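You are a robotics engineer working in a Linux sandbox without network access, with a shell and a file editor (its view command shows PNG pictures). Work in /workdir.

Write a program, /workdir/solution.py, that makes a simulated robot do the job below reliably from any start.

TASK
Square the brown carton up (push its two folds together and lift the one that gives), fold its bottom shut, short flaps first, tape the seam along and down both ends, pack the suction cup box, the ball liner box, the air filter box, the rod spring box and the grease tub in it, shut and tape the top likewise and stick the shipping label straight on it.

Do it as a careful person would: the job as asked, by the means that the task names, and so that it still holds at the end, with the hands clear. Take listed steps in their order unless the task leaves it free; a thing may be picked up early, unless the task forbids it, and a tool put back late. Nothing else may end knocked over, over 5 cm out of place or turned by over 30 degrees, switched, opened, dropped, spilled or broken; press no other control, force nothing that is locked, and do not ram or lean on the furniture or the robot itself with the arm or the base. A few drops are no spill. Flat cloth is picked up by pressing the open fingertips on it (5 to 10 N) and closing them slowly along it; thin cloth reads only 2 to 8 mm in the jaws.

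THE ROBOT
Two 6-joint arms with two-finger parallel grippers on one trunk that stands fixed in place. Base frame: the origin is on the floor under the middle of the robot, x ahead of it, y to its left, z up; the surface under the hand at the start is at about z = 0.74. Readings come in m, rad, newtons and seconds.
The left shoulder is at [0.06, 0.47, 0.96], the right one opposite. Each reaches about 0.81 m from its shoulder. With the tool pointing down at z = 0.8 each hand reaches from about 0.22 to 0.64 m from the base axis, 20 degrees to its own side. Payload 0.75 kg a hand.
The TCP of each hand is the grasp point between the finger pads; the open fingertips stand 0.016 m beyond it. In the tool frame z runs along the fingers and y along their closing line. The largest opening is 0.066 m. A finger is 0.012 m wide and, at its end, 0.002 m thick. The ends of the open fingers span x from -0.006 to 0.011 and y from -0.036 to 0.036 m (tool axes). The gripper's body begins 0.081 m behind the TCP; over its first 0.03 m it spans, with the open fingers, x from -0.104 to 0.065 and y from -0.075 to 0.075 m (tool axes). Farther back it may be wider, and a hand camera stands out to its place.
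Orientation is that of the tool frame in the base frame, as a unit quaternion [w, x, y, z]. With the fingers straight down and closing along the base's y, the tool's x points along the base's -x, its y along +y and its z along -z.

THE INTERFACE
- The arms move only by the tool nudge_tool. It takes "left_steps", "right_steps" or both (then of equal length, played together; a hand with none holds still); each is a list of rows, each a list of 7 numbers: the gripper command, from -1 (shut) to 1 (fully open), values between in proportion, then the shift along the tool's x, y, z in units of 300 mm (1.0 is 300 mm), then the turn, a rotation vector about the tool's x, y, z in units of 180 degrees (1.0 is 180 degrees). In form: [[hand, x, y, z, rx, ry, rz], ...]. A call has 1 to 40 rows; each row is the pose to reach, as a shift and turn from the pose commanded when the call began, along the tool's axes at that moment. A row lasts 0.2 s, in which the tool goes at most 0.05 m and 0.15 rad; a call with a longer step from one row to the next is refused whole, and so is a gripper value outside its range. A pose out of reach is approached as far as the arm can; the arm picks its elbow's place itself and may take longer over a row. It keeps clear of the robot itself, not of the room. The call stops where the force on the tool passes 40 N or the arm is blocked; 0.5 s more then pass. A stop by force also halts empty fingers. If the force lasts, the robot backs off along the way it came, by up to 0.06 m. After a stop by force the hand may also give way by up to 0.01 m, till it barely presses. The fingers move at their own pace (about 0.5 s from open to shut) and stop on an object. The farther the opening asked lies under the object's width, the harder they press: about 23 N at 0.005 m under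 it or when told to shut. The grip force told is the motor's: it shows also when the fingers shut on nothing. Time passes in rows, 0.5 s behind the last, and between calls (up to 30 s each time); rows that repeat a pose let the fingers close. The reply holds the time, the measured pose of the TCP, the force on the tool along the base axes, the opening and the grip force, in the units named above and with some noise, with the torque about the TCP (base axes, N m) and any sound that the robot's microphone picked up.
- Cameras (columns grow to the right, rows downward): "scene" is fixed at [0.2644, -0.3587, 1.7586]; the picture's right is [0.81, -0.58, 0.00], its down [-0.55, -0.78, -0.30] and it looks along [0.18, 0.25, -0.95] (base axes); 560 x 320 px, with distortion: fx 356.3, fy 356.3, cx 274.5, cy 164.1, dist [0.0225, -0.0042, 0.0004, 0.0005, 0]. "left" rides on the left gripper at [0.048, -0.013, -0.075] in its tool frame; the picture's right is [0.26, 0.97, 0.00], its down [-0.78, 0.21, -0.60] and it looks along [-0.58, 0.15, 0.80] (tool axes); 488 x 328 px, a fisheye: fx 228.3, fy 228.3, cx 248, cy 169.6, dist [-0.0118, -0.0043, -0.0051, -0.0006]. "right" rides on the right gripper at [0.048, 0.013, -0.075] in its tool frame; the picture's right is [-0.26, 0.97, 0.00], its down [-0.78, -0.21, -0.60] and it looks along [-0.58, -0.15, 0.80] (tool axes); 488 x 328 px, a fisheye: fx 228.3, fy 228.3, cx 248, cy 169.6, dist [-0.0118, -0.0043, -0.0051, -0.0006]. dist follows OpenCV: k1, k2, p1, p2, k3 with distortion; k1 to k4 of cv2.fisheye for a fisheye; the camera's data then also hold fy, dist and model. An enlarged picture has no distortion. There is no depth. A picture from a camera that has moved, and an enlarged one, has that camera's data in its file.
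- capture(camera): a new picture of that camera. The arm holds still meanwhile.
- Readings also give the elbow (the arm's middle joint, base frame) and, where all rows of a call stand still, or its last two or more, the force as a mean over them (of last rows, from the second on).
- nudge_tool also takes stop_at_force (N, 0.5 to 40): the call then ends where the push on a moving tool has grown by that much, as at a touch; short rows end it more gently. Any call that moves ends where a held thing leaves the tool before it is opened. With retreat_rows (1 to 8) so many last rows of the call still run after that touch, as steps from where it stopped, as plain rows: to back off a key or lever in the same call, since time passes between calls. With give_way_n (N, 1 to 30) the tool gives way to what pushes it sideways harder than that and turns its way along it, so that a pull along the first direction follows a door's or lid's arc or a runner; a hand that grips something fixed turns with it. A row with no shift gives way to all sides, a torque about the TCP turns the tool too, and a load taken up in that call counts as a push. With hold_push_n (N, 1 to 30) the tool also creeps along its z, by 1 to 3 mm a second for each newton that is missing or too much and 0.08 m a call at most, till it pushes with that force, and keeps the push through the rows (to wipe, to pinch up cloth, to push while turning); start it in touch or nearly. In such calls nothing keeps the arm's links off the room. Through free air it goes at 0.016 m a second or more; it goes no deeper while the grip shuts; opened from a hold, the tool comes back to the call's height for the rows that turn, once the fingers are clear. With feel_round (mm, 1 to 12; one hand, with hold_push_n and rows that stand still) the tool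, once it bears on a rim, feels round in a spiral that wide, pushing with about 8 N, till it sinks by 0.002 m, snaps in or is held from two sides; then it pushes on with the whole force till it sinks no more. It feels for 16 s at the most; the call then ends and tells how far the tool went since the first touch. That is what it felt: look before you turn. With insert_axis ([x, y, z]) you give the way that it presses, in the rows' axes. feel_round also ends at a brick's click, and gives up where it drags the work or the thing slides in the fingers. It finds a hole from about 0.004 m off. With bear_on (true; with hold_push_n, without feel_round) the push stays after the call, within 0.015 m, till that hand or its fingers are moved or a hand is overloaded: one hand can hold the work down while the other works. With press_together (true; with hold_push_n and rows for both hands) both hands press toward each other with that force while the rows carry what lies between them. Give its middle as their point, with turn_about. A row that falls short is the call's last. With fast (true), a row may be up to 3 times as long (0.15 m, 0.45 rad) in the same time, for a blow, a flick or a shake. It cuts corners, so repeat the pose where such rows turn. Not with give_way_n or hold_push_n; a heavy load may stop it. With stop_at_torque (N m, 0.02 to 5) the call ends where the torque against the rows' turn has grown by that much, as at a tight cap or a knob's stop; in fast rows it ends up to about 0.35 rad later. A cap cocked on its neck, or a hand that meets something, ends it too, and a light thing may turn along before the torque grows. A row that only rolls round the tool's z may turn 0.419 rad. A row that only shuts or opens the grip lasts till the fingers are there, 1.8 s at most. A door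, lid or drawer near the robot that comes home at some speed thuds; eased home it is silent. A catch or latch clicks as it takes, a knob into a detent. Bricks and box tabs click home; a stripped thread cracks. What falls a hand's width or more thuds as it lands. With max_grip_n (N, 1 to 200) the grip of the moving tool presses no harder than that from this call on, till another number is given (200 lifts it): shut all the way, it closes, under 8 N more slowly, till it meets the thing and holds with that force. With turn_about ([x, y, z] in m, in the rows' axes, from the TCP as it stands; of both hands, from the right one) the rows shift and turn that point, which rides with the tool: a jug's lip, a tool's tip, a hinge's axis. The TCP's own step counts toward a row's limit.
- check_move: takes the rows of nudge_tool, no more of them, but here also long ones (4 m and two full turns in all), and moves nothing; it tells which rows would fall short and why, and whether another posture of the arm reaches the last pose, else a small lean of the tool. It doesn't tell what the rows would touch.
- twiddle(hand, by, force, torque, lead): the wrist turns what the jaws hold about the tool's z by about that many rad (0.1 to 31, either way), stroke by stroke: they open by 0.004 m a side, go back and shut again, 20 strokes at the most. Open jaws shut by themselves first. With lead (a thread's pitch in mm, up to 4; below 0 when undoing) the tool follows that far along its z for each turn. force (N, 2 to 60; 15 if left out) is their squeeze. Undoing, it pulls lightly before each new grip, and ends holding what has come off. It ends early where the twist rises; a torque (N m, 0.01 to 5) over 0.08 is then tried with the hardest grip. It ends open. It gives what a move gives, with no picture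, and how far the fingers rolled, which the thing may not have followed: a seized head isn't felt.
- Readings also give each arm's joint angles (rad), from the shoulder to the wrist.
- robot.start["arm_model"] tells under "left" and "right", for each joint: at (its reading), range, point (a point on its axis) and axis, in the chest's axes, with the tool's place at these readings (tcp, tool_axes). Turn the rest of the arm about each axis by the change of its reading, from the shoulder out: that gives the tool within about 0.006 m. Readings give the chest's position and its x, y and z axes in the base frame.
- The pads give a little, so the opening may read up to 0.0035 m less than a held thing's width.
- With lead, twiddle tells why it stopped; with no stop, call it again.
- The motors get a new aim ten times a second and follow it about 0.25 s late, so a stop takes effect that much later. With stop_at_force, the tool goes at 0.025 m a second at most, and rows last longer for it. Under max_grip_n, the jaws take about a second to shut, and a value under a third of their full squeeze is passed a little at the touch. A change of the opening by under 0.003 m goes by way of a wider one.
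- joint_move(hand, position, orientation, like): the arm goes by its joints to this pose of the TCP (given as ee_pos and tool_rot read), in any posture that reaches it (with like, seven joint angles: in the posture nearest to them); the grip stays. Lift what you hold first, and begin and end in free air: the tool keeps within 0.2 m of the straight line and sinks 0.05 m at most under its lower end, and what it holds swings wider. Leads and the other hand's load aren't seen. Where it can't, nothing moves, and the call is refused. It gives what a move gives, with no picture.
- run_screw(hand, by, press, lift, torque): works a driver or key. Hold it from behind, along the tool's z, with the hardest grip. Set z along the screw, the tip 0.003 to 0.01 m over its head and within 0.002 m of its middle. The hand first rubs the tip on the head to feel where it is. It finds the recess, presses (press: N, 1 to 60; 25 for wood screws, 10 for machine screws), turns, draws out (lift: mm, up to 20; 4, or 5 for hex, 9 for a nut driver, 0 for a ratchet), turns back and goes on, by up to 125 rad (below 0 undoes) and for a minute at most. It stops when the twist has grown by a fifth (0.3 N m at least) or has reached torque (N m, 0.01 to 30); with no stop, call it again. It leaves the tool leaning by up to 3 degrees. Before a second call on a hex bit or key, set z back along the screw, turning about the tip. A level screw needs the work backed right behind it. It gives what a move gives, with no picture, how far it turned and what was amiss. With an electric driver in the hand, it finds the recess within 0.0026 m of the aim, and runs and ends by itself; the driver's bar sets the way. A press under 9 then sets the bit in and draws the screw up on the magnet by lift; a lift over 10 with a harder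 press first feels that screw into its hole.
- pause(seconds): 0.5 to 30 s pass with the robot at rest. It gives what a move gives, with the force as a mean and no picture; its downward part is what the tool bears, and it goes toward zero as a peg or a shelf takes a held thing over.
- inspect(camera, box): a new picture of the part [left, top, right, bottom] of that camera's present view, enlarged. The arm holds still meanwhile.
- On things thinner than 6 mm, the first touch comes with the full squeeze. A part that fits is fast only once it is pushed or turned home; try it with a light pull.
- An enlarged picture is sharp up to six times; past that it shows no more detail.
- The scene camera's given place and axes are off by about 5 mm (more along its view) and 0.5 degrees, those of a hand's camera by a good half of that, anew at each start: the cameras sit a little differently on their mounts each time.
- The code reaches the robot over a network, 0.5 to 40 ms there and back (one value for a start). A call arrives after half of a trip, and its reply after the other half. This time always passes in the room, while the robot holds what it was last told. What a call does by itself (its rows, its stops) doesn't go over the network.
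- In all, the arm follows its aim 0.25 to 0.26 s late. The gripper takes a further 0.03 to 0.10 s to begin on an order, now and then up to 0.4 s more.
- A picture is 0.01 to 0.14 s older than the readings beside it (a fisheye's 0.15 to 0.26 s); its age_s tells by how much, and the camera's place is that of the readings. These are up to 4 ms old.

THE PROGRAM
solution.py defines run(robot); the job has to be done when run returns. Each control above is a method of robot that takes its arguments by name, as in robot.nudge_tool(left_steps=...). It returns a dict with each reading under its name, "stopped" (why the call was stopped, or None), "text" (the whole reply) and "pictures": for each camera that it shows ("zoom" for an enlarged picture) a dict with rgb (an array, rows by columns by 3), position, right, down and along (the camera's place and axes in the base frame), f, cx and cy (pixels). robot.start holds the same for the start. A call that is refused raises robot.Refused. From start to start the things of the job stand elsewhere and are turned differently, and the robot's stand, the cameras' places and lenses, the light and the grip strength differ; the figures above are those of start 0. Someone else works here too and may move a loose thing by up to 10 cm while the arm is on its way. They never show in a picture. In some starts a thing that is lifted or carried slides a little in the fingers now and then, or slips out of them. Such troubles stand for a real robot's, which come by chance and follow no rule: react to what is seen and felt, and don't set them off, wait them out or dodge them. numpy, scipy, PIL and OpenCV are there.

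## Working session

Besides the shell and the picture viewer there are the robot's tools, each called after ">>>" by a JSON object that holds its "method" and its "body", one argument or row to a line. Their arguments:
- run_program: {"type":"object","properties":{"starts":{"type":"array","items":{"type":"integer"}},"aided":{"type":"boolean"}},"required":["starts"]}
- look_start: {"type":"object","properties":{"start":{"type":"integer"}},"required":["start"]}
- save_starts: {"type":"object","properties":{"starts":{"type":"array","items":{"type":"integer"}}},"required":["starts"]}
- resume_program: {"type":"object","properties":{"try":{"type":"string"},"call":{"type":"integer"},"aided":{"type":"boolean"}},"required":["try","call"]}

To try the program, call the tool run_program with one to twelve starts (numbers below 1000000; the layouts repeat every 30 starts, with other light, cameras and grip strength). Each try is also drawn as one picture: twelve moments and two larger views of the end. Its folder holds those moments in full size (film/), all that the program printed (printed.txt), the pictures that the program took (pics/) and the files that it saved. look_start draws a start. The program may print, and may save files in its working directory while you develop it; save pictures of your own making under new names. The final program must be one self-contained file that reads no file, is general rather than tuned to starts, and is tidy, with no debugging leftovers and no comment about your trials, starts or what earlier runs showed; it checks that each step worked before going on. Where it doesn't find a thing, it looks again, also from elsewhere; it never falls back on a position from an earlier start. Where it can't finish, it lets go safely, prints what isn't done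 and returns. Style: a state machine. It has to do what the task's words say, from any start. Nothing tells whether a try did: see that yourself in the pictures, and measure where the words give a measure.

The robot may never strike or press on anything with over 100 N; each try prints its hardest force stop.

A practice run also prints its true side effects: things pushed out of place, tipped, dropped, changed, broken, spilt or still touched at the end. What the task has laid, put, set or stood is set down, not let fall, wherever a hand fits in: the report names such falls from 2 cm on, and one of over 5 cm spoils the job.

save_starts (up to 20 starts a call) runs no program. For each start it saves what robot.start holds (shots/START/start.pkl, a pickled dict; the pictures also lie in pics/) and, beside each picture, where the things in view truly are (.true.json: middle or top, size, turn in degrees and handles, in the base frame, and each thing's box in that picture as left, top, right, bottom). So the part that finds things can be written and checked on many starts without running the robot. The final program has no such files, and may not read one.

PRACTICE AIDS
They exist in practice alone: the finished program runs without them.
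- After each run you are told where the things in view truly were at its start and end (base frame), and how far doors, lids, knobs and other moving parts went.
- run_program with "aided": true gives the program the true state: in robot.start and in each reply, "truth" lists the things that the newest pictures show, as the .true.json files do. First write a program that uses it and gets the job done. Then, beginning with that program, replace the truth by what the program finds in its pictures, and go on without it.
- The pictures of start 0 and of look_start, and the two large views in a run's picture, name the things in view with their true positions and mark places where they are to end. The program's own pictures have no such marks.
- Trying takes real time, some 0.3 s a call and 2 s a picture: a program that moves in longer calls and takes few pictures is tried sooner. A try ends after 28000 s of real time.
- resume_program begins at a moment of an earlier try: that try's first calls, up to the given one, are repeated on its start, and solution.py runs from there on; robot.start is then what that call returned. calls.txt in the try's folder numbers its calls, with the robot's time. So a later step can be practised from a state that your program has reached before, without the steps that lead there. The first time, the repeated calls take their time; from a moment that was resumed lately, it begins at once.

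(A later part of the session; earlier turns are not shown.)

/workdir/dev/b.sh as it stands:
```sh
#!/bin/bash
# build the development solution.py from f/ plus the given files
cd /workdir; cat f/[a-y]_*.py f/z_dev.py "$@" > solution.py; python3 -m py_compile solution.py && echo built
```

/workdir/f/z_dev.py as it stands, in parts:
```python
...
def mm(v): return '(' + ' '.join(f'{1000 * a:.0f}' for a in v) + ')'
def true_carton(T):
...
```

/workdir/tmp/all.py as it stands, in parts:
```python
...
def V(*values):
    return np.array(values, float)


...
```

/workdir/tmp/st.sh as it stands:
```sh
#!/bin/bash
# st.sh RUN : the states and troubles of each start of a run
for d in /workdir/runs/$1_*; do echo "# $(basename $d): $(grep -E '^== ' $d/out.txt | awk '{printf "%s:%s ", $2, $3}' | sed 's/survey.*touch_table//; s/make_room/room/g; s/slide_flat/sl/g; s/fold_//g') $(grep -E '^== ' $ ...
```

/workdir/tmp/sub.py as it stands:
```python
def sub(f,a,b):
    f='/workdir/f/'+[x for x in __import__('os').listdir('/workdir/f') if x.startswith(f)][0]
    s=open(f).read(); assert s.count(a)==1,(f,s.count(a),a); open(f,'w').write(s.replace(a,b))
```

```bash
cd /workdir/tmp; cat > ed3.py <<'EOF'
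from sub import sub
sub('z_',"""            if name in ('inspect', 'capture'): s.truth = {t['name']: t for t in r.get('truth') or []}
            keep = dict(r)
            if name not in ('inspect', 'capture'): keep.pop('pictures', None); keep.pop('truth', None)
""","""            if name in ('inspect', 'capture'): s.truth = {t['name']: t for t in r.get('truth') or []}
            s.now = {t['name']: t for t in r.get('truth') or []}
            keep = dict(r)
            if name not in ('inspect', 'capture'): keep.pop('pictures', None)
""")
sub('z_',"s.truth = {}\n","s.truth = {}; s.now = {}; s.said = {}\n")
sub('z_',"""    def __getattr__(s, name):
""","""    def changes(s):
        out = []
        c, yaw, _ = true_carton(s.now); w = s.now.get('brown carton'); items = {}
        if c is not None: items['C'] = (V(*c, yaw), V(.002, .002, .003, 1.5))
        elif w: items['W'] = (V(*w['centre'], w['yaw'], w['tilt']), V(.002, .002, .003, 1.5, 3))
        for n, t in s.now.items():
            if n.startswith('brown carton ') and 'now' in t:
                k = n.split()[2][0] + n.split()[3][0]
                if k not in ('rw', 'bw'): items[k] = (V(t['now']), 2)
            elif not n.startswith('brown') and 'centre' in t and 'tilt' in t:
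                items[n.split()[-2 if 'gun' not in n else -1][:4].upper()] = (V(*t['centre'], t['yaw'] * ('tub' not in n), t['tilt']), V(.004, .004, .004, 5, 5))
        for k, (v, tol) in items.items():
            if k not in s.said or len(s.said[k]) != len(v) or (np.abs(v - s.said[k]) > tol).any():
                s.said[k] = v; out.append(k + (f'{v[0]:.0f}' if len(v) == 1 else mm(v[:3]) + '/'.join(f'{a:.0f}' for a in v[3:])))
        return '>> ' + ' '.join(sorted(out)) if out else ''
    def __getattr__(s, name):
""")
sub('z_',"for h in hands), *s.heard[n:])","for h in hands), *s.heard[n:], s.robot.changes())")
sub('z_',"""F{s[h].force.round().astype(int)} w""","""F{mm(s[h].force / 1000)} w""")
EOF
python3 ed3.py; cd ..; echo "Dev.TRIES = 2" > dev/x2.py; dev/b.sh dev/x2.py
```

```text
built
```

>>> {"method": "run_program", "body": {
  "starts": [9,0,3,5,7,18,10,12],
  "aided": true
}}

```text
start 9: the program ran to its end; ended at 434 s after 279 calls; force stops 0; side effects: none; picture: runs/067_start9/film.png
truly, at the start (base frame, m): suction cup box middle [0.324, 0.103, 0.76], turned -176.0 degrees; brown carton inside top [0.365, -0.095, 0.823], turned -90.0 degrees; ball liner box middle [0.295, 0.19, 0.755], turned -90.0 degrees; air filter box middle [0.44, 0.096, 0.76], turned 127.0 degrees; rod spring box middle [0.471, 0.218, 0.754], turned 67.0 degrees; grease tub middle [0.386, 0.185, 0.759], turned -86.0 degrees; shipping label middle [0.59, 0.14, 0.815], turned -90.0 degrees; brown carton front bottom flap middle [0.319, -0.095, 0.742], turned to 0.0 degrees (shut 90.0, open 0.0); brown carton left bottom flap middle [0.323, -0.06, 0.748], turned to 0.0 degrees (shut 90.0, open 0.0); brown carton back bottom flap middle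 [0.319, -0.255, 0.751], turned to 0.0 degrees (shut 90.0, open 0.0); brown carton left wall middle [0.41, -0.06, 0.748], turned to 2.0 degrees (shut 90.0, open 0.0); brown carton back wall middle [0.41, -0.255, 0.751], turned to 178.0 degrees (shut 90.0, open 0.0); brown carton left top flap middle [0.497, -0.06, 0.748], turned to 0.0 degrees (shut 90.0, open 0.0); brown carton front top flap middle [0.501, -0.095, 0.742], turned to 0.0 degrees (shut 90.0, open 0.0); brown carton back top flap middle [0.501, -0.255, 0.751], turned to 0.0 degrees (shut 90.0, open 0.0); folded teal t-shirt middle [0.386, 0.41, 0.791], turned -90.0 degrees
truly, at the end (base frame, m): brown carton middle [0.34, -0.239, 0.871], turned -38.0 degrees; suction cup box middle [0.324, 0.103, 0.76], turned -176.0 degrees; brown carton inside top [0.39, -0.174, 0.916], turned -38.0 degrees; ball liner box middle [0.295, 0.19, 0.755], turned -90.0 degrees; air filter box middle [0.44, 0.096, 0.76], turned 127.0 degrees; rod spring box middle [0.471, 0.218, 0.754], turned 67.0 degrees; grease tub middle [0.386, 0.185, 0.759], turned -86.0 degrees; shipping label middle [0.59, 0.14, 0.815], turned -90.0 degrees; folded teal t-shirt middle [0.386, 0.41, 0.791], turned -90.0 degrees; brown carton front bottom flap middle [0.36, -0.213, 0.947], turned to 52.7 degrees (shut 90.0, open 0.0); folded teal t-shirt middle [0.387, 0.405, 0.771], turned -89.0 degrees; folded teal t-shirt middle [0.385, 0.412, 0.75], turned -91.0 degrees; brown carton right bottom flap middle [0.454, -0.222, 0.919], turned to 88.8 degrees (shut 90.0, open 0.0); brown carton right wall middle [0.485, -0.248, 0.871], turned to 87.8 degrees (shut 90.0, open 0.0); red tape gun middle [0.439, -0.485, 0.769], turned 9.0 degrees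; brown carton back bottom flap middle [0.425, -0.139, 0.947], turned to 53.2 degrees (shut 90.0, open 0.0)
truly, parts that move: brown carton front bottom flap turns from 90 (shut) to 0 (open) degrees: 0 at the start, -2.2 to 90.3 on the way, 52.7 at the end; brown carton left bottom flap turns from 90 (shut) to 0 (open) degrees: 0 at the start, 0 to 126.2 on the way, 88.8 at the end; brown carton back bottom flap turns from 90 (shut) to 0 (open) degrees: 0 at the start, -1.4 to 90.3 on the way, 53.2 at the end; brown carton left wall turns from 90 (shut) to 0 (open) degrees: 2 at the start, 2 to 135.1 on the way, 87.8 at the end; brown carton back wall turns from 90 (shut) to 0 (open) degrees: 178 at the start, 45 to 178 on the way, 92.2 at the end; brown carton left top flap turns from 90 (shut) to 0 (open) degrees: 0 at the start, 0 to 0 on the way, -0 at the end; brown carton front top flap turns from 90 (shut) to 0 (open) degrees: 0 at the start, 0 to 2.5 on the way, 0.3 at the end; brown carton back top flap turns from 90 (shut) to 0 (open) degrees: 0 at the start, -1 to 4.6 on the way, -1 at the end

start 0: the program ran to its end; ended at 227 s after 175 calls; force stops 0; side effects: none; picture: runs/067_start0/film.png
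truly, at the start (base frame, m): brown carton middle [0.368, -0.184, 0.742], turned -77.0 degrees; suction cup box middle [0.286, 0.066, 0.76], turned 102.0 degrees; brown carton inside top [0.324, -0.194, 0.823], turned -77.0 degrees; ball liner box middle [0.487, 0.131, 0.755], turned -11.0 degrees; air filter box middle [0.465, 0.04, 0.76], turned 176.0 degrees; rod spring box middle [0.396, 0.134, 0.754], turned -55.0 degrees; grease tub middle [0.309, 0.17, 0.759], turned 70.0 degrees; shipping label middle [0.617, 0.084, 0.815], turned -76.0 degrees; brown carton left bottom flap middle [0.275, -0.169, 0.748], turned to 0.0 degrees (shut 90.0, open 0.0); brown carton left wall middle [0.36, -0.15, 0.748], turned to 2.0 degrees (shut 90.0, open 0.0); brown carton front bottom flap middle [0.279, -0.204, 0.742], turned to 0.0 degrees (shut 90.0, open 0.0); brown carton left top flap middle [0.446, -0.131, 0.748], turned to 0.0 degrees (shut 90.0, open 0.0); folded teal t-shirt middle [0.386, 0.36, 0.791], turned -90.0 degrees; folded teal t-shirt middle [0.387, 0.355, 0.771], turned -89.0 degrees; brown carton front top flap middle [0.457, -0.164, 0.742], turned to 0.0 degrees (shut 90.0, open 0.0); folded teal t-shirt middle [0.385, 0.362, 0.75], turned -91.0 degrees
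truly, at the end (base frame, m): brown carton middle [0.371, -0.168, 0.742], turned -92.0 degrees; suction cup box middle [0.286, 0.066, 0.76], turned 102.0 degrees; brown carton inside top [0.327, -0.167, 0.823], turned -92.0 degrees; ball liner box middle [0.487, 0.131, 0.755], turned -11.0 degrees; air filter box middle [0.57, 0.195, 0.76], turned -179.0 degrees; rod spring box middle [0.396, 0.134, 0.754], turned -55.0 degrees; grease tub middle [0.309, 0.17, 0.759], turned 70.0 degrees; shipping label middle [0.617, 0.084, 0.815], turned -76.0 degrees; folded teal t-shirt middle [0.386, 0.36, 0.791], turned -90.0 degrees; folded teal t-shirt middle [0.387, 0.355, 0.771], turned -89.0 degrees; folded teal t-shirt middle [0.385, 0.362, 0.75], turned -91.0 degrees; brown carton back wall middle [0.366, -0.328, 0.751], turned to 178.0 degrees (shut 90.0, open 0.0); red tape gun middle [0.479, -0.529, 0.769], turned 29.0 degrees; brown carton back bottom flap middle [0.275, -0.325, 0.751], turned to 0.0 degrees (shut 90.0, open 0.0); brown carton back top flap middle [0.457, -0.331, 0.751], turned to 0.0 degrees (shut 90.0, open 0.0); grey cloth tray middle [0.645, 0.37, 0.752], turned -90.0 degrees
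truly, parts that move: brown carton left bottom flap turns from 90 (shut) to 0 (open) degrees: 0 at the start, 0 to 0 on the way, 0 at the end; brown carton left wall turns from 90 (shut) to 0 (open) degrees: 2 at the start, 2 to 2 on the way, 2 at the end; brown carton front bottom flap turns from 90 (shut) to 0 (open) degrees: 0 at the start, 0 to 0.1 on the way, 0.1 at the end; brown carton left top flap turns from 90 (shut) to 0 (open) degrees: 0 at the start, 0 to 0 on the way, 0 at the end; brown carton front top flap turns from 90 (shut) to 0 (open) degrees: 0 at the start, 0 to 0.1 on the way, 0.1 at the end; brown carton back bottom flap turns from 90 (shut) to 0 (open) degrees: 0 at the start, 0 to 0 on the way, 0 at the end; brown carton back wall turns from 90 (shut) to 0 (open) degrees: 178 at the start, 178 to 178 on the way, 178 at the end; brown carton back top flap turns from 90 (shut) to 0 (open) degrees: 0 at the start, 0 to 0 on the way, 0 at the end

start 3: the program ran to its end; ended at 335 s after 237 calls; force stops 0; side effects: none; picture: runs/067_start3/film.png
truly, at the start (base frame, m): brown carton middle [0.375, -0.109, 0.742], turned -79.0 degrees; suction cup box middle [0.321, 0.086, 0.76], turned -106.0 degrees; brown carton inside top [0.332, -0.117, 0.823], turned -79.0 degrees; ball liner box middle [0.423, 0.174, 0.755], turned -121.0 degrees; air filter box middle [0.583, -0.013, 0.76], turned -66.0 degrees; rod spring box middle [0.436, 0.08, 0.754], turned -14.0 degrees; grease tub middle [0.582, -0.104, 0.759], turned 103.0 degrees; shipping label middle [0.659, 0.156, 0.815], turned -72.0 degrees; brown carton left bottom flap middle [0.283, -0.09, 0.748], turned to 0.0 degrees (shut 90.0, open 0.0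); brown carton front bottom flap middle [0.286, -0.126, 0.742], turned to 0.0 degrees (shut 90.0, open 0.0); brown carton left wall middle [0.369, -0.074, 0.748], turned to 2.0 degrees (shut 90.0, open 0.0); brown carton back bottom flap middle [0.315, -0.283, 0.751], turned to 0.0 degrees (shut 90.0, open 0.0); brown carton back wall middle [0.405, -0.266, 0.751], turned to 178.0 degrees (shut 90.0, open 0.0); brown carton left top flap middle [0.455, -0.058, 0.748], turned to 0.0 degrees (shut 90.0, open 0.0); brown carton front top flap middle [0.465, -0.092, 0.742], turned to 0.0 degrees (shut 90.0, open 0.0); brown carton back top flap middle [0.494, -0.249, 0.751], turned to 0.0 degrees (shut 90.0, open 0.0)
truly, at the end (base frame, m): brown carton middle [0.345, -0.047, 0.742], turned -53.0 degrees; suction cup box middle [0.529, 0.21, 0.76], turned 180.0 degrees; brown carton inside top [0.309, -0.074, 0.823], turned -53.0 degrees; ball liner box middle [0.423, 0.174, 0.755], turned -121.0 degrees; air filter box middle [0.63, -0.269, 0.76], turned -30.0 degrees; rod spring box middle [0.329, 0.207, 0.754], turned 150.0 degrees; grease tub middle [0.652, -0.369, 0.759], turned 39.0 degrees; shipping label middle [0.659, 0.156, 0.815], turned -72.0 degrees; folded teal t-shirt middle [0.436, 0.41, 0.791], turned -90.0 degrees; folded teal t-shirt middle [0.437, 0.405, 0.771], turned -89.0 degrees; folded teal t-shirt middle [0.435, 0.412, 0.75], turned -91.0 degrees; brown carton back bottom flap middle [0.334, -0.184, 0.868], turned to 0.9 degrees (shut 90.0, open 0.0); brown carton right bottom flap middle [0.376, -0.232, 0.804], turned to 1.3 degrees (shut 90.0, open 0.0); red tape gun middle [0.493, -0.443, 0.769], turned 15.0 degrees; brown carton left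 top flap middle [0.375, 0.058, 0.806], turned to 1.4 degrees (shut 90.0, open 0.0); brown carton back wall middle [0.407, -0.128, 0.868], turned to 130.0 degrees (shut 90.0, open 0.0)
truly, parts that move: brown carton left bottom flap turns from 90 (shut) to 0 (open) degrees: 0 at the start, 0 to 0 on the way, -0 at the end; brown carton front bottom flap turns from 90 (shut) to 0 (open) degrees: 0 at the start, 0 to 0.5 on the way, 0.5 at the end; brown carton left wall turns from 90 (shut) to 0 (open) degrees: 2 at the start, 2 to 135.1 on the way, 50 at the end; brown carton back bottom flap turns from 90 (shut) to 0 (open) degrees: 0 at the start, 0 to 7.4 on the way, 0.9 at the end; brown carton back wall turns from 90 (shut) to 0 (open) degrees: 178 at the start, 45 to 178 on the way, 130 at the end; brown carton left top flap turns from 90 (shut) to 0 (open) degrees: 0 at the start, -2 to 1.4 on the way, 1.4 at the end; brown carton front top flap turns from 90 (shut) to 0 (open) degrees: 0 at the start, 0 to 6.2 on the way, 1.1 at the end; brown carton back top flap turns from 90 (shut) to 0 (open) degrees: 0 at the start, 0 to 0 on the way, 0 at the end

start 5: the program ran to its end; ended at 196 s after 150 calls; force stops 1, the hardest at 40 N; side effects: none; picture: runs/067_start5/film.png
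truly, at the start (base frame, m): brown carton middle [0.371, -0.15, 0.742], turned -86.0 degrees; suction cup box middle [0.354, 0.047, 0.76], turned -158.0 degrees; brown carton inside top [0.326, -0.154, 0.823], turned -86.0 degrees; ball liner box middle [0.289, 0.16, 0.755], turned 68.0 degrees; air filter box middle [0.505, 0.054, 0.76], turned -159.0 degrees; rod spring box middle [0.494, 0.175, 0.754], turned -60.0 degrees; grease tub middle [0.562, -0.071, 0.759], turned -166.0 degrees; shipping label middle [0.635, 0.11, 0.815], turned -86.0 degrees; brown carton left bottom flap middle [0.281, -0.122, 0.748], turned to 0.0 degrees (shut 90.0, open 0.0); brown carton left wall middle [0.368, -0.115, 0.748], turned to 2.0 degrees (shut 90.0, open 0.0); brown carton front bottom flap middle [0.28, -0.157, 0.742], turned to 0.0 degrees (shut 90.0, open 0.0); brown carton back bottom flap middle [0.292, -0.317, 0.751], turned to 0.0 degrees (shut 90.0, open 0.0); brown carton left top flap middle [0.455, -0.108, 0.748], turned to 0.0 degrees (shut 90.0, open 0.0); brown carton back wall middle [0.383, -0.309, 0.751], turned to 178.0 degrees (shut 90.0, open 0.0); brown carton front top flap middle [0.462, -0.143, 0.742], turned to 0.0 degrees (shut 90.0, open 0.0); folded teal t-shirt middle [0.386, 0.36, 0.791], turned -90.0 degrees
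truly, at the end (base frame, m): brown carton middle [0.395, -0.26, 0.742], turned -84.0 degrees; suction cup box middle [0.405, 0.126, 0.76], turned -180.0 degrees; brown carton inside top [0.35, -0.264, 0.823], turned -84.0 degrees; ball liner box middle [0.289, 0.16, 0.755], turned 68.0 degrees; air filter box middle [0.505, 0.054, 0.76], turned -159.0 degrees; rod spring box middle [0.494, 0.175, 0.754], turned -60.0 degrees; grease tub middle [0.62, -0.253, 0.759], turned 170.0 degrees; shipping label middle [0.635, 0.11, 0.815], turned -86.0 degrees; folded teal t-shirt middle [0.386, 0.36, 0.791], turned -90.0 degrees; brown carton back bottom flap middle [0.303, -0.263, 0.905], turned to 0.1 degrees (shut 90.0, open 0.0); brown carton right bottom flap middle [0.319, -0.382, 0.824], turned to -0.0 degrees (shut 90.0, open 0.0); brown carton back wall middle [0.394, -0.254, 0.905], turned to 88.0 degrees (shut 90.0, open 0.0); brown carton right wall middle [0.406, -0.373, 0.824], turned to 92.0 degrees (shut 90.0, open 0.0); folded teal t-shirt middle [0.387, 0.355, 0.771], turned -89.0 degrees; folded teal t-shirt middle [0.385, 0.362, 0.75], turned -91.0 degrees; brown carton back top flap middle [0.485, -0.245, 0.905], turned to 0.1 degrees (shut 90.0, open 0.0)
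truly, parts that move: brown carton left bottom flap turns from 90 (shut) to 0 (open) degrees: 0 at the start, -0.2 to 0 on the way, -0.2 at the end; brown carton left wall turns from 90 (shut) to 0 (open) degrees: 2 at the start, 2 to 135 on the way, 92 at the end; brown carton front bottom flap turns from 90 (shut) to 0 (open) degrees: 0 at the start, 0 to 0.1 on the way, 0.1 at the end; brown carton back bottom flap turns from 90 (shut) to 0 (open) degrees: 0 at the start, 0 to 0.1 on the way, 0.1 at the end; brown carton left top flap turns from 90 (shut) to 0 (open) degrees: 0 at the start, -0.2 to 0 on the way, -0.2 at the end; brown carton back wall turns from 90 (shut) to 0 (open) degrees: 178 at the start, 45 to 178 on the way, 88 at the end; brown carton front top flap turns from 90 (shut) to 0 (open) degrees: 0 at the start, 0 to 0.1 on the way, 0.1 at the end; brown carton back top flap turns from 90 (shut) to 0 (open) degrees: 0 at the start, 0 to 0.1 on the way, 0.1 at the end

start 7: the program ran to its end; ended at 244 s after 195 calls; force stops 0; side effects: none; picture: runs/067_start7/film.png
truly, at the start (base frame, m): suction cup box middle [0.505, 0.197, 0.76], turned -147.0 degrees; brown carton inside top [0.363, -0.093, 0.823], turned -92.0 degrees; ball liner box middle [0.339, 0.103, 0.755], turned -165.0 degrees; air filter box middle [0.552, 0.057, 0.76], turned -50.0 degrees; rod spring box middle [0.412, 0.207, 0.754], turned -143.0 degrees; grease tub middle [0.42, 0.067, 0.759], turned 85.0 degrees; shipping label middle [0.621, 0.199, 0.815], turned -95.0 degrees; brown carton front bottom flap middle [0.316, -0.091, 0.742], turned to 0.0 degrees (shut 90.0, open 0.0); brown carton left bottom flap middle [0.322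, -0.056, 0.748], turned to 0.0 degrees (shut 90.0, open 0.0); brown carton back bottom flap middle [0.31, -0.25, 0.751], turned to 0.0 degrees (shut 90.0, open 0.0); brown carton left wall middle [0.409, -0.059, 0.748], turned to 2.0 degrees (shut 90.0, open 0.0); brown carton back wall middle [0.401, -0.254, 0.751], turned to 178.0 degrees (shut 90.0, open 0.0); brown carton left top flap middle [0.497, -0.063, 0.748], turned to 0.0 degrees (shut 90.0, open 0.0); brown carton front top flap middle [0.499, -0.098, 0.742], turned to 0.0 degrees (shut 90.0, open 0.0); brown carton back top flap middle [0.492, -0.258, 0.751], turned to 0.0 degrees (shut 90.0, open 0.0); folded teal t-shirt middle [0.436, 0.41, 0.791], turned -90.0 degrees
truly, at the end (base frame, m): brown carton middle [0.398, -0.109, 0.742], turned -96.0 degrees; suction cup box middle [0.505, 0.197, 0.76], turned -147.0 degrees; brown carton inside top [0.354, -0.104, 0.823], turned -96.0 degrees; ball liner box middle [0.339, 0.103, 0.755], turned -165.0 degrees; air filter box middle [0.552, 0.057, 0.76], turned -50.0 degrees; rod spring box middle [0.412, 0.207, 0.754], turned -143.0 degrees; grease tub middle [0.421, 0.124, 0.759], turned 86.0 degrees; shipping label middle [0.621, 0.199, 0.815], turned -95.0 degrees; folded teal t-shirt middle [0.436, 0.41, 0.791], turned -90.0 degrees; folded teal t-shirt middle [0.437, 0.405, 0.771], turned -89.0 degrees; folded teal t-shirt middle [0.435, 0.412, 0.75], turned -91.0 degrees; red tape gun middle [0.451, -0.484, 0.769], turned 11.0 degrees; brown carton right bottom flap middle [0.289, -0.292, 0.744], turned to -0.1 degrees (shut 90.0, open 0.0); brown carton back wall middle [0.38, -0.267, 0.751], turned to 178.0 degrees (shut 90.0, open 0.0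); brown carton back bottom flap middle [0.289, -0.257, 0.751], turned to 0.1 degrees (shut 90.0, open 0.0); brown carton back top flap middle [0.471, -0.278, 0.751], turned to 0.2 degrees (shut 90.0, open 0.0)
truly, parts that move: brown carton front bottom flap turns from 90 (shut) to 0 (open) degrees: 0 at the start, 0 to 0.6 on the way, 0.6 at the end; brown carton left bottom flap turns from 90 (shut) to 0 (open) degrees: 0 at the start, -0.2 to 0 on the way, -0.2 at the end; brown carton back bottom flap turns from 90 (shut) to 0 (open) degrees: 0 at the start, 0 to 0.1 on the way, 0.1 at the end; brown carton left wall turns from 90 (shut) to 0 (open) degrees: 2 at the start, 2 to 2 on the way, 2 at the end; brown carton back wall turns from 90 (shut) to 0 (open) degrees: 178 at the start, 178 to 178 on the way, 178 at the end; brown carton left top flap turns from 90 (shut) to 0 (open) degrees: 0 at the start, 0 to 0.1 on the way, 0.1 at the end; brown carton front top flap turns from 90 (shut) to 0 (open) degrees: 0 at the start, 0 to 0.1 on the way, 0 at the end; brown carton back top flap turns from 90 (shut) to 0 (open) degrees: 0 at the start, 0 to 0.2 on the way, 0.2 at the end

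start 18: the program ran to its end; ended at 102 s after 99 calls; force stops 0; side effects: none; picture: runs/067_start18/film.png
truly, at the start (base frame, m): suction cup box middle [0.331, 0.119, 0.76], turned -119.0 degrees; brown carton inside top [0.423, -0.113, 0.823], turned -88.0 degrees; ball liner box middle [0.482, 0.217, 0.755], turned 37.0 degrees; air filter box middle [0.539, 0.122, 0.76], turned -66.0 degrees; rod spring box middle [0.444, 0.125, 0.754], turned 83.0 degrees; grease tub middle [0.388, 0.22, 0.759], turned -143.0 degrees; shipping label middle [0.662, 0.149, 0.815], turned -67.0 degrees; brown carton left bottom flap middle [0.379, -0.08, 0.748], turned to 0.0 degrees (shut 90.0, open 0.0); brown carton front bottom flap middle [0.377, -0.115, 0.742], turned to 0.0 degrees (shut 90.0, open 0.0); brown carton left wall middle [0.467, -0.077, 0.748], turned to 2.0 degrees (shut 90.0, open 0.0); folded teal t-shirt middle [0.436, 0.41, 0.791], turned -90.0 degrees; folded teal t-shirt middle [0.437, 0.405, 0.771], turned -89.0 degrees; brown carton back bottom flap middle [0.383, -0.275, 0.751], turned to 0.0 degrees (shut 90.0, open 0.0); folded teal t-shirt middle [0.435, 0.412, 0.75], turned -91.0 degrees; brown carton left top flap middle [0.554, -0.073, 0.748], turned to 0.0 degrees (shut 90.0, open 0.0); brown carton back wall middle [0.474, -0.271, 0.751], turned to 178.0 degrees (shut 90.0, open 0.0)
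truly, at the end (base frame, m): suction cup box middle [0.331, 0.119, 0.76], turned -119.0 degrees; brown carton inside top [0.423, -0.113, 0.823], turned -88.0 degrees; ball liner box middle [0.482, 0.217, 0.755], turned 37.0 degrees; air filter box middle [0.539, 0.122, 0.76], turned -66.0 degrees; rod spring box middle [0.444, 0.125, 0.754], turned 83.0 degrees; grease tub middle [0.388, 0.22, 0.759], turned -143.0 degrees; shipping label middle [0.662, 0.149, 0.815], turned -67.0 degrees; folded teal t-shirt middle [0.436, 0.41, 0.791], turned -90.0 degrees; folded teal t-shirt middle [0.437, 0.405, 0.771], turned -89.0 degrees; folded teal t-shirt middle [0.435, 0.412, 0.75], turned -91.0 degrees; red tape gun middle [0.511, -0.51, 0.769], turned 15.0 degrees; brown carton back bottom flap middle [0.383, -0.275, 0.751], turned to 0.0 degrees (shut 90.0, open 0.0); brown carton back wall middle [0.474, -0.271, 0.751], turned to 178.0 degrees (shut 90.0, open 0.0)
truly, parts that move: brown carton left bottom flap turns from 90 (shut) to 0 (open) degrees: 0 at the start, 0 to 0 on the way, 0 at the end; brown carton front bottom flap turns from 90 (shut) to 0 (open) degrees: 0 at the start, 0 to 0 on the way, 0 at the end; brown carton left wall turns from 90 (shut) to 0 (open) degrees: 2 at the start, 2 to 2 on the way, 2 at the end; brown carton back bottom flap turns from 90 (shut) to 0 (open) degrees: 0 at the start, 0 to 0 on the way, 0 at the end; brown carton left top flap turns from 90 (shut) to 0 (open) degrees: 0 at the start, 0 to 0 on the way, 0 at the end; brown carton back wall turns from 90 (shut) to 0 (open) degrees: 178 at the start, 178 to 178 on the way, 178 at the end; brown carton front top flap turns from 90 (shut) to 0 (open) degrees: 0 at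 the start, 0 to 0 on the way, 0 at the end; brown carton back top flap turns from 90 (shut) to 0 (open) degrees: 0 at the start, 0 to 0 on the way, 0 at the end

start 10: the program ran to its end; ended at 103 s after 102 calls; force stops 0; side effects: none; picture: runs/067_start10/film.png
truly, at the start (base frame, m): suction cup box middle [0.354, 0.104, 0.76], turned -36.0 degrees; brown carton inside top [0.384, -0.107, 0.823], turned -93.0 degrees; ball liner box middle [0.363, 0.23, 0.755], turned -82.0 degrees; air filter box middle [0.46, 0.201, 0.76], turned -13.0 degrees; rod spring box middle [0.446, 0.106, 0.754], turned -164.0 degrees; grease tub middle [0.546, 0.118, 0.759], turned 150.0 degrees; shipping label middle [0.66, 0.182, 0.815], turned -94.0 degrees; brown carton left bottom flap middle [0.344, -0.07, 0.748], turned to 0.0 degrees (shut 90.0, open 0.0); brown carton front bottom flap middle [0.338, -0.104, 0.742], turned to 0.0 degrees (shut 90.0, open 0.0); brown carton left wall middle [0.431, -0.075, 0.748], turned to 2.0 degrees (shut 90.0, open 0.0); brown carton back bottom flap middle [0.328, -0.264, 0.751], turned to 0.0 degrees (shut 90.0, open 0.0); brown carton back wall middle [0.419, -0.269, 0.751], turned to 178.0 degrees (shut 90.0, open 0.0); brown carton left top flap middle [0.518, -0.08, 0.748], turned to 0.0 degrees (shut 90.0, open 0.0); brown carton front top flap middle [0.52, -0.115, 0.742], turned to 0.0 degrees (shut 90.0, open 0.0); brown carton back top flap middle [0.51, -0.275, 0.751], turned to 0.0 degrees (shut 90.0, open 0.0); folded teal t-shirt middle [0.436, 0.41, 0.791], turned -90.0 degrees
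truly, at the end (base frame, m): suction cup box middle [0.371, 0.152, 0.76], turned -34.0 degrees; brown carton inside top [0.384, -0.107, 0.823], turned -93.0 degrees; ball liner box middle [0.363, 0.23, 0.755], turned -82.0 degrees; air filter box middle [0.46, 0.201, 0.76], turned -13.0 degrees; rod spring box middle [0.446, 0.106, 0.754], turned -164.0 degrees; grease tub middle [0.546, 0.118, 0.759], turned 150.0 degrees; shipping label middle [0.66, 0.182, 0.815], turned -94.0 degrees; folded teal t-shirt middle [0.436, 0.41, 0.791], turned -90.0 degrees; folded teal t-shirt middle [0.437, 0.405, 0.771], turned -89.0 degrees; folded teal t-shirt middle [0.435, 0.412, 0.75], turned -91.0 degrees; brown carton back bottom flap middle [0.328, -0.264, 0.751], turned to 0.0 degrees (shut 90.0, open 0.0); brown carton back wall middle [0.419, -0.269, 0.751], turned to 178.0 degrees (shut 90.0, open 0.0); red tape gun middle [0.556, -0.459, 0.769], turned 5.0 degrees; brown carton back top flap middle [0.51, -0.275, 0.751], turned to 0.0 degrees (shut 90.0, open 0.0)
truly, parts that move: brown carton left bottom flap turns from 90 (shut) to 0 (open) degrees: 0 at the start, 0 to 0 on the way, 0 at the end; brown carton front bottom flap turns from 90 (shut) to 0 (open) degrees: 0 at the start, 0 to 0 on the way, 0 at the end; brown carton left wall turns from 90 (shut) to 0 (open) degrees: 2 at the start, 2 to 2 on the way, 2 at the end; brown carton back bottom flap turns from 90 (shut) to 0 (open) degrees: 0 at the start, 0 to 0 on the way, 0 at the end; brown carton back wall turns from 90 (shut) to 0 (open) degrees: 178 at the start, 178 to 178 on the way, 178 at the end; brown carton left top flap turns from 90 (shut) to 0 (open) degrees: 0 at the start, 0 to 0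 on the way, 0 at the end; brown carton front top flap turns from 90 (shut) to 0 (open) degrees: 0 at the start, 0 to 0 on the way, 0 at the end; brown carton back top flap turns from 90 (shut) to 0 (open) degrees: 0 at the start, 0 to 0 on the way, 0 at the end

start 12: the program ran to its end; ended at 343 s after 245 calls; force stops 0; side effects: none; picture: runs/067_start12/film.png
truly, at the start (base frame, m): brown carton middle [0.395, -0.179, 0.742], turned -92.0 degrees; suction cup box middle [0.344, 0.15, 0.76], turned -64.0 degrees; brown carton inside top [0.35, -0.178, 0.823], turned -92.0 degrees; ball liner box middle [0.508, -0.009, 0.755], turned -29.0 degrees; air filter box middle [0.423, 0.031, 0.76], turned -112.0 degrees; rod spring box middle [0.306, -0.004, 0.754], turned -53.0 degrees; grease tub middle [0.483, 0.141, 0.759], turned -99.0 degrees; shipping label middle [0.626, 0.12, 0.815], turned -64.0 degrees; brown carton back top flap middle [0.481, -0.342, 0.751], turned to 0.0 degrees (shut 90.0, open 0.0); brown carton back wall middle [0.39, -0.339, 0.751], turned to 178.0 degrees (shut 90.0, open 0.0); brown carton front top flap middle [0.486, -0.182, 0.742], turned to 0.0 degrees (shut 90.0, open 0.0); brown carton left top flap middle [0.483, -0.147, 0.748], turned to 0.0 degrees (shut 90.0, open 0.0); brown carton left wall middle [0.396, -0.144, 0.748], turned to 2.0 degrees (shut 90.0, open 0.0); brown carton back bottom flap middle [0.298, -0.336, 0.751], turned to 0.0 degrees (shut 90.0, open 0.0); brown carton front bottom flap middle [0.303, -0.176, 0.742], turned to 0.0 degrees (shut 90.0, open 0.0); brown carton left bottom flap middle [0.308, -0.141, 0.748], turned to 0.0 degrees (shut 90.0, open 0.0)
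truly, at the end (base frame, m): brown carton middle [0.391, -0.16, 0.871], turned -14.0 degrees; suction cup box middle [0.344, 0.15, 0.76], turned -64.0 degrees; brown carton inside top [0.411, -0.08, 0.916], turned -14.0 degrees; ball liner box middle [0.594, -0.283, 0.755], turned -30.0 degrees; air filter box middle [0.273, 0.093, 0.76], turned 89.0 degrees; rod spring box middle [0.595, -0.41, 0.754], turned 119.0 degrees; grease tub middle [0.483, 0.141, 0.759], turned -99.0 degrees; shipping label middle [0.626, 0.12, 0.815], turned -64.0 degrees; folded teal t-shirt middle [0.386, 0.36, 0.791], turned -90.0 degrees; folded teal t-shirt middle [0.387, 0.355, 0.771], turned -89.0 degrees; folded teal t-shirt middle [0.385, 0.362, 0.75], turned -91.0 degrees; brown carton front bottom flap middle [0.391, -0.16, 0.963], turned to 0.0 degrees (shut 90.0, open 0.0); red tape gun middle [0.482, -0.517, 0.769], turned -2.0 degrees; brown carton left bottom flap middle [0.341, -0.079, 0.959], turned to 1.1 degrees (shut 90.0, open 0.0); brown carton right bottom flap middle [0.566, -0.135, 0.959], turned to 1.2 degrees (shut 90.0, open 0.0); brown carton front top flap middle [0.391, -0.16, 0.78], turned to -0.1 degrees (shut 90.0, open 0.0)
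truly, parts that move: brown carton back top flap turns from 90 (shut) to 0 (open) degrees: 0 at the start, 0 to 0.1 on the way, 0.1 at the end; brown carton back wall turns from 90 (shut) to 0 (open) degrees: 178 at the start, 45 to 178 on the way, 126.8 at the end; brown carton front top flap turns from 90 (shut) to 0 (open) degrees: 0 at the start, -0.1 to 0.2 on the way, -0.1 at the end; brown carton left top flap turns from 90 (shut) to 0 (open) degrees: 0 at the start, 0 to 0 on the way, -0 at the end; brown carton left wall turns from 90 (shut) to 0 (open) degrees: 2 at the start, 2 to 135.1 on the way, 53.2 at the end; brown carton back bottom flap turns from 90 (shut) to 0 (open) degrees: 0 at the start, -1.5 to 0.1 on the way, -0.6 at the end; brown carton front bottom flap turns from 90 (shut) to 0 (open) degrees: 0 at the start, -1.7 to 0.9 on the way, 0 at the end; brown carton left bottom flap turns from 90 (shut) to 0 (open) degrees: 0 at the start, 0 to 1.6 on the way, 1.1 at the end
```

```bash
cd /workdir; tmp/st.sh 067; sed -n '/square_up t/,$p' runs/067_start9/out.txt | cut -c1-230 | grep -v ' s [LR] ' | head -130
```

```text
# 067_start0: 0: 69:room 92:sl 99:room 104:sl 111:room 116:sl 116:square_up 143:room 147:sl 147:square_up 174:end  t=227 cpu=16
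square_up: the fold did not give
Not done: the job stopped at "square_up" on the carton's bottom.
# 067_start10: 0: 91:room 96:room 101:end  t=101 cpu=12
make_room: there is no way to move the ball liner box
Not done: the job stopped at "make_room" on the carton's bottom.
# 067_start12: 0: 90:room 147:sl 154:room 161:sl 161:square_up 188:room 193:sl 193:square_up 215:stand_up 228:short 242:short 244:end  t=335 cpu=33
square_up: the fold did not give
fold_short: a short flap did not stay folded
fold_short: the work is out of the right hand's reach
Not done: the job stopped at "fold_short" on the carton's bottom.
# 067_start18: 0: 81:room 90:room 98:end  t=102 cpu=11
make_room: the ball liner box is not to be seen
Not done: the job stopped at "make_room" on the carton's bottom.
# 067_start3: 0: 78:room 138:room 158:sl 165:room 170:sl 170:square_up 194:stand_up 207:short 224:short 236:end  t=335 cpu=35
make_room: the grease tub has been moved
fold_short: a short flap did not stay folded
Not done: the job stopped at "fold_short" on the carton's bottom.
# 067_start5: 0: 73:room 110:sl 110:square_up 136:room 144:room 149:end  t=196 cpu=25
square_up: stopped in row 9 (right hand): the force on the tool passed its limit at 40 N (the readings are from after the stop); the commanded pose is now the measured on
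make_room: there is no place to open the carton
Not done: the job stopped at "make_room" on the carton's bottom.
# 067_start7: 0: 107:room 127:sl 134:room 139:sl 139:square_up 165:room 169:sl 169:square_up 193:end  t=244 cpu=22
square_up: the fold did not give
square_up: stopped in row 6 (left hand): the arm was blocked (hand on something outside); the commanded pose is now the measured one
Not done: the job stopped at "square_up" on the carton's bottom.
# 067_start9: 0: 87:room 90:sl 97:room 102:sl 102:square_up 126:stand_up 139:short 153:short 162:long 204:take_gun 216:tape 238:long 277:long 278:end  t=433 cpu=31
fold_short: a short flap did not stay folded
tape: the tape gun is not to be seen in the hand
fold_long: left hand out of reach, approached as far as the arm can: row 4 (row 4: the arm would meet the other arm; short by 0.015 m and 0.0 rad)
fold_long: the work is out of the right hand's reach
Not done: the job stopped at "fold_long" on the carton's bottom.
== 102 square_up t=111 cpu=13
  106 m L (338 21 773) lag(-1 -1 3) F(0 -1 1) w66 | R (344 -404 770) lag(-1 0 0) F(2 0 2) w66 
  107 m L (338 20 761) lag(-1 -1 3) F(0 -2 2) w66 
  108 m L (336 20 742) lag(-2 -2 3) F(-1 -0 2) w66 
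  109 m L (336 20 738) lag(-2 -1 3) F(-1 2 5) w66 
  110 m L (336 20 738) lag(-2 -2 7) F(-4 8 10) w66 
  111 m L (337 20 738) lag(-2 -2 11) F(-7 12 17) w66 
  112 m L (337 20 738) lag(-2 -1 -1) F(5 -6 -3) w66 
  113 m R (344 -404 757) lag(-1 0 -1) F(1 -0 3) w66 
  114 m R (344 -403 740) lag(-2 0 1) F(-3 -2 12) w66 
  115 m R (344 -403 740) lag(-2 0 5) F(-8 -4 27) w66 
  116 m R (343 -404 740) lag(-2 0 -1) F(2 0 -2) w66 
  117 m L (336 21 738) lag(-2 0 2) F(-1 3 3) w66 
  118 m L (339 9 739) lag(0 1 3) F(-4 17 10) w66 | R (343 -389 741) lag(-2 2 1) F(-3 -10 2) w66 
  119 m L (340 8 739) lag(1 0 2) F(-4 15 8) w66 | R (344 -386 784) lag(-1 -2 -1) F(-1 -11 -4) w66 >> C(299 -100 836)91
  120 m L (340 8 739) lag(1 0 2) F(0 18 12) w66 | R (345 -386 786) lag(0 -1 1) F(1 -17 -1) w66 
  121 m L (340 8 739) lag(1 -0 3) F(1 22 13) w66 | R (345 -382 786) lag(-1 2 2) F(-0 -20 1) w66 >> C(300 -110 823)91 lw18
  122 m L (349 -103 760) lag(8 9 -4) F(-3 15 4) w66 | R (348 -309 899) lag(4 10 16) F(-1 1 25) w66 >> C(306 -227 836)91 lw109
  123 m L (337 27 844) lag(-1 -1 -1) F(2 -3 -4) w66 | R (343 -273 864) lag(0 -2 1) F(-4 -5 1) w66 >> C(302 -247 823)92 lw130
  124 m R (349 -252 854) lag(6 -11 20) F(-9 -16 31) w66 >> C(308 -237 823)92 lw135
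  125 m R (345 -332 892) lag(0 1 2) F(3 4 2) w66 >> C(306 -238 823)91 lw102
  126 m R (343 -353 940) lag(-1 0 -0) F(-0 1 -3) w66 >> lw85
== 126 stand_up t=153 cpu=13
  128 SEE opened carton (345 -80) yaw -89.1 angle 70 ERR~ -0.1 true lw84 lb-0 lt-0 bw96 rw84 bb0 rb0 bt0 rt0 q 0.51 cpu 1.7
  134 m L (348 -81 818) lag(1 0 2) F(-2 5 3) w66 | R (349 -372 817) lag(-2 -0 1) F(1 -1 3) w0 
  135 m L (356 -111 819) lag(9 6 2) F(-6 19 8) w66 | R (358 -353 816) lag(8 -16 -1) F(4 -14 -4) w0 >> C(320 -229 824)94
  136 m L (390 -2 882) lag(4 6 -3) F(-6 9 2) w66 | R (440 -239 882) lag(8 -16 -3) F(-5 -7 0) w0 >> C(421 -118 930)103 lw88
  137 m L (392 -1 870) lag(6 7 -0) F(-4 10 4) w66 | R (441 -238 872) lag(8 -15 2) F(2 -6 5) w0 >> C(423 -117 919)102
  138 m L (377 26 868) lag(-1 0 -2) F(5 -3 -4) w66 | R (438 -256 870) lag(-2 1 0) F(-5 -0 1) w0 >> C(419 -113 916)103
  139 m L (377 41 949) lag(1 -0 -2) F(5 -3 -3) w66 | R (443 -271 949) lag(-0 0 -1) F(-1 0 -2) w0 
== 139 fold_short t=178 cpu=16
  140 SEE carton (416 -93) yaw 103 skew -20 flaps [ 0.  0.  1. -4.] ERR (-3 20) -0.1 true rb0 lb-0 lw89 rw89 lt-0 fb0 rt0 bb0 q 0.29 cpu 1.0
  147 m L (408 47 978) lag(1 -0 0) F(1 -1 2) w0 | R (459 -222 999) lag(5 4 20) F(0 -1 18) w0 >> C(425 -112 916)103 rb3
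  148 m L (400 -15 877) lag(1 -1 5) F(1 -2 0) w0 | R (460 -163 872) lag(-1 3 1) F(0 2 2) w0 >> C(431 -155 916)105 lw85 rb13
  149 m L (399 -24 947) lag(0 -1 -3) F(7 -8 -0) w0 | R (462 -155 947) lag(-0 1 -3) F(0 1 -2) w0 
  150 m L (402 -0 1024) lag(1 -1 -2) F(0 -0 -3) w0 | R (459 -179 1023) lag(0 0 -2) F(1 0 -2) w0 
  153 SEE carton (420 -128) yaw 104 skew -7 flaps [26. 13.  1. -4.] ERR (-11 28) -0.5 true rb14 rw85 fb0 rt-0 q 0.31 cpu 1.3
fold_short: a short flap did not stay folded
== 153 fold_short t=203 cpu=19
  154 SEE carton (428 -163) yaw 105 skew -7 flaps [26. 13. -3. -2.] ERR (-3 -7) 0.0 true rb14 rw85 fb0 rt-0 q 0.39 cpu 1.1
  157 m L (410 -36 977) lag(-2 0 -4) F(2 -4 2) w0 | R (474 -282 982) lag(-1 0 1) F(1 -0 2) w0 
  158 m L (421 -90 889) lag(3 -6 18) F(7 -10 4) w0 | R (467 -227 875) lag(-1 7 4) F(0 2 4) w0 >> C(432 -164 916)110 lb126 lw88 rb133
  159 m L (420 -93 947) lag(0 -0 -3) F(7 -12 0) w0 | R (465 -224 947) lag(-1 1 -3) F(0 1 -3) w0 >> lb67 rb70
  160 m L (417 -71 1022) lag(1 -1 -4) F(-0 -1 -3) w0 | R (470 -247 1024) lag(0 1 -2) F(1 -0 -3) w0 
  162 SEE carton (429 -168) yaw 110 skew -3 flaps [66. 71. -3. -2.] ERR (-3 -4) 0.1 true rb70 bb-1 fb-1 rw88 lb67 bw92 rt-0 q 0.57 cpu 1.2
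== 162 fold_long t=221 cpu=21
  163 SEE carton (432 -167) yaw 109 skew -2 flaps [66. 71. -1. -3.] ERR (-0 -3) -0.6 true rb70 bb-1 fb-1 rw88 lb67 bw92 rt-0 q 0.58 cpu 1.0
  166 m R (354 -194 968) lag(1 0 0) F(-0 0 3) w50 
  167 m R (353 -195 966) lag(0 -1 -2) F(0 -1 4) w2 >> C(434 -163 916)109
  168 m R (354 -205 968) lag(-1 0 -2) F(-5 -3 -3) w2 >> C(400 -133 918)146 fb-2
  169 m R (354 -204 969) lag(-0 1 -1) F(-0 -1 -0) w40 
  170 m R (352 -207 1046) lag(-0 1 -1) F(-0 0 -2) w40 
  172 SEE carton (400 -135) yaw 145 skew -2 flaps [66. 71.  0.  4.] ERR (1 -1) -0.5 true fb-1 rb70 rw87 lb67 q 0.67 cpu 1.2
  176 m L (329 13 986) lag(-0 1 -1) F(-3 4 2) w40 | R (387 -109 947) lag(0 1 2) F(1 -1 2) w66 
  177 m L (370 -15 972) lag(0 1 -0) F(-3 5 1) w40 | R (387 -108 899) lag(-0 2 4) F(1 1 6) w66 >> C(404 -136 916)146 lb96 rb98
  178 m L (371 -16 971) lag(0 0 -1) F(-2 3 1) w2 
  179 m L (348 -49 954) lag(0 -0 5) F(-0 5 3) w3 >> bb48
  180 m L (348 -51 954) lag(1 -0 7) F(-1 4 5) w3 | R (396 -119 922) lag(-4 1 -4) F(-1 0 -4) w66 >> C(407 -136 918)146 bb50 lb85 rb92
  181 m R (432 -142 1001) lag(-2 -0 -0) F(-7 -4 -2) w66 >> C(412 -135 922)148 rb89
  182 m L (344 -56 933) lag(1 1 4) F(-0 4 3) w3 | R (440 -131 1016) lag(-0 -2 2) F(-8 -7 -4) w0 >> C(410 -131 919)147 bb74 lb88
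  183 m R (441 -130 948) lag(1 -0 -1) F(7 7 1) w0 
  184 m R (442 -129 934) lag(1 0 7) F(3 3 10) w0 >> C(410 -130 916)147 bb78
  185 m L (344 -56 932) lag(1 1 -1) F(1 -4 -4) w12 
  186 m L (293 -41 933) lag(-0 -1 -2) F(0 -7 -3) w12 
  187 m R (443 -128 921) lag(2 1 9) F(2 2 12) w0 >> C(411 -128 916)147 bb90
  188 m L (227 -108 991) lag(1 1 1) F(-0 6 -0) w40 >> bt3
  189 m L (274 -143 974) lag(-1 1 2) F(-1 7 2) w40 
  190 m L (277 -142 974) lag(2 2 2) F(-1 9 1) w2 >> C(411 -130 916)148 fb3
  191 m L (305 -104 934) lag(5 2 3) F(-1 3 4) w3 >> C(414 -134 916)148 fb75
  192 m R (450 -118 976) lag(2 -1 2) F(-8 -7 -4) w0 >> bb53
  193 m R (450 -117 976) lag(2 1 2) F(-1 -2 -1) w66 
  194 m R (425 -148 936) lag(-0 4 9) F(7 8 6) w66 >> C(411 -137 916)147 bb73
  195 m L (302 -105 933) lag(2 1 0) F(0 0 2) w12 
  196 m L (269 -66 934) lag(1 -0 -1) F(2 -5 -3) w12 
  197 m R (426 -146 923) lag(1 6 17) F(1 3 20) w65 >> bb87 fb90
  198 m L (237 -40 1009) lag(0 1 -1) F(1 -2 -3) w12 >> bt0
  199 SEE carton (409 -137) yaw 148 skew -2 flaps [90. 90. 90. 90.] ERR (-2 -1) 1.0 true bb87 fb90 rb90 lb90 bw91 rw89 lw89 bt0 q 0.64 cpu 0.6
  202 m L (350 -101 945) lag(0 -1 3) F(-1 1 0) w66 
  203 m L (352 -103 924) lag(2 -3 22) F(-4 7 13) w66 >> bb90
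  204 m R (370 -233 1024) lag(2 1 0) F(4 4 2) w66 >> C(409 -139 916)147 ft2
== 204 take_gun t=299 cpu=25
  206 SEE tape gun (462 -470 772) yaw 10.1 q 0.00 cpu 0.4
  209 m R (391 -508 800) lag(-1 1 1) F(1 0 3) w55 
  210 has_moved False
  211 m R (390 -508 796) lag(-2 1 -3) F(-2 1 2) w55 
  212 m R (393 -509 752) lag(0 -1 -2) F(0 0 2) w55 
  213 m R (391 -511 751) lag(-1 -2 -3) F(2 -1 -1) w55 
  214 m R (391 -510 751) lag(-2 -1 -3) F(2 -0 -1) w22 
  215 m R (508 -491 908) lag(-4 -5 -4) F(-7 1 -4) w22 >> GUN(541 -459 895)23/42
  216 m R (511 -489 994) lag(-1 -3 -9) F(2 -0 -7) w22 >> GUN(547 -457 986)20/33
== 216 tape t=315 cpu=26
  218 m R (345 -318 1033) lag(1 -1 -1) F(2 3 -5) w22 >> GUN(368 -358 1030)-40/102
  219 m R (347 -310 991) lag(-0 0 -3) F(1 -0 -1) w22 >> GUN(371 -350 994)-43/93
  220 m R (347 -310 991) lag(-0 0 -4) F(0 0 -0) w22 
  222 m R (343 -318 1032) lag(-1 -0 -2) F(2 3 -5) w22 >> GUN(367 -357 1030)-39/102
  223 m R (374 -213 1057) lag(-1 1 -8) F(-4 -4 -5) w22 >> GUN(414 -238 1059)-13/93
  224 m R (374 -212 1057) lag(-1 1 -8) F(-4 -3 -5) w22 
tape: the tape gun is not to be seen in the hand
  226 m L (351 -105 925) lag(1 -5 22) F(-2 3 12) w66 
  227 m L (331 -88 991) lag(0 0 -4) F(1 -2 -3) w66 >> C(396 -128 916)146 bb53 fb53
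  229 m R (374 -212 1098) lag(-1 2 -7) F(-0 2 -6) w22 >> GUN(415 -237 1101)-13/93
  231 m R (493 -493 959) lag(-3 -3 -5) F(-6 0 -6) w22 >> GUN(531 -465 946)15/42 TEAL(385 412 750)-91/0
  232 m R (395 -509 754) lag(2 0 1) F(2 1 1) w22 >> GUN(439 -484 771)9/1 ft0
  233 m R (393 -509 753) lag(1 0 -0) F(-0 0 2) w50 
  234 m R (393 -512 874) lag(0 -2 0) F(0 0 -3) w50 
  235 m R (394 -513 876) lag(1 -4 2) F(2 0 -2) w62 
  236 m R (385 -512 973) lag(-1 -2 0) F(1 -0 -2) w62 
== 238 fold_long t=363 cpu=27
  239 SEE carton (392 -129) yaw 146 skew -2 flaps [90. 90. 52. 53.] ERR (-4 -1) -0.5 true fb53 rb88 rw89 ft0 q 0.63 cpu 1.1
  244 m L (291 -23 963) lag(-1 0 1) F(-1 6 1) w40 | R (380 -101 954) lag(1 3 9) F(2 2 6) w65 >> C(400 -120 916)144 bb80 fb60
  245 m L (333 -39 955) lag(-7 3 1) F(-10 21 4) w38 | R (388 -93 937) lag(8 10 42) F(1 -4 33) w63 >> C(402 -118 916)144 bb90 fb73
  246 m L (340 -40 954) lag(1 1 1) F(-1 5 1) w0 
  247 m L (340 -41 951) lag(1 1 2) F(-1 4 1) w0 >> C(404 -116 916)144
  248 m L (340 -42 948) lag(1 1 2) F(-1 6 1) w0 | R (390 -107 941) lag(-3 6 15) F(-6 -2 2) w65 >> C(404 -132 916)145 fb67
  249 m R (425 -135 1003) lag(-1 0 2) F(-6 -4 -2) w66 >> C(411 -146 916)144 bb53 fb53
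  250 m L (335 -49 930) lag(1 1 2) F(0 6 2) w0 | R (434 -124 1016) lag(1 -2 2) F(-7 -8 -3) w0 
  251 m R (434 -123 948) lag(2 -1 -1) F(8 6 3) w0 >> bb62
  252 m R (434 -123 929) lag(2 -1 2) F(3 1 7) w0 >> C(413 -144 916)144 bb82
  253 m L (334 -49 931) lag(-0 1 -2) F(0 0 -3) w12 
  254 m L (286 -33 934) lag(1 0 -2) F(1 -6 -3) w12 
  255 m R (436 -121 921) lag(3 1 9) F(2 2 13) w0 >> C(414 -141 916)144 bb90 bt4
  256 m L (247 -61 963) lag(0 0 1) F(0 -1 3) w40 
  257 m L (287 -107 953) lag(-1 0 0) F(-1 5 1) w40 
  258 m L (287 -107 953) lag(-1 0 1) F(-1 3 1) w0 
  259 m L (292 -99 931) lag(-1 1 1) F(-1 -2 2) w0 
  260 m R (442 -114 976) lag(1 -3 2) F(-7 -6 -3) w0 >> C(410 -147 916)144 bb53
  261 m R (444 -112 976) lag(3 -1 2) F(4 2 2) w66 
  262 m R (418 -141 936) lag(1 4 9) F(6 6 6) w65 >> C(397 -164 917)144 fb69
  263 m L (291 -99 933) lag(-2 1 1) F(-2 -2 3) w12 
  264 m L (261 -60 934) lag(1 -0 -1) F(2 -6 -4) w12 
```

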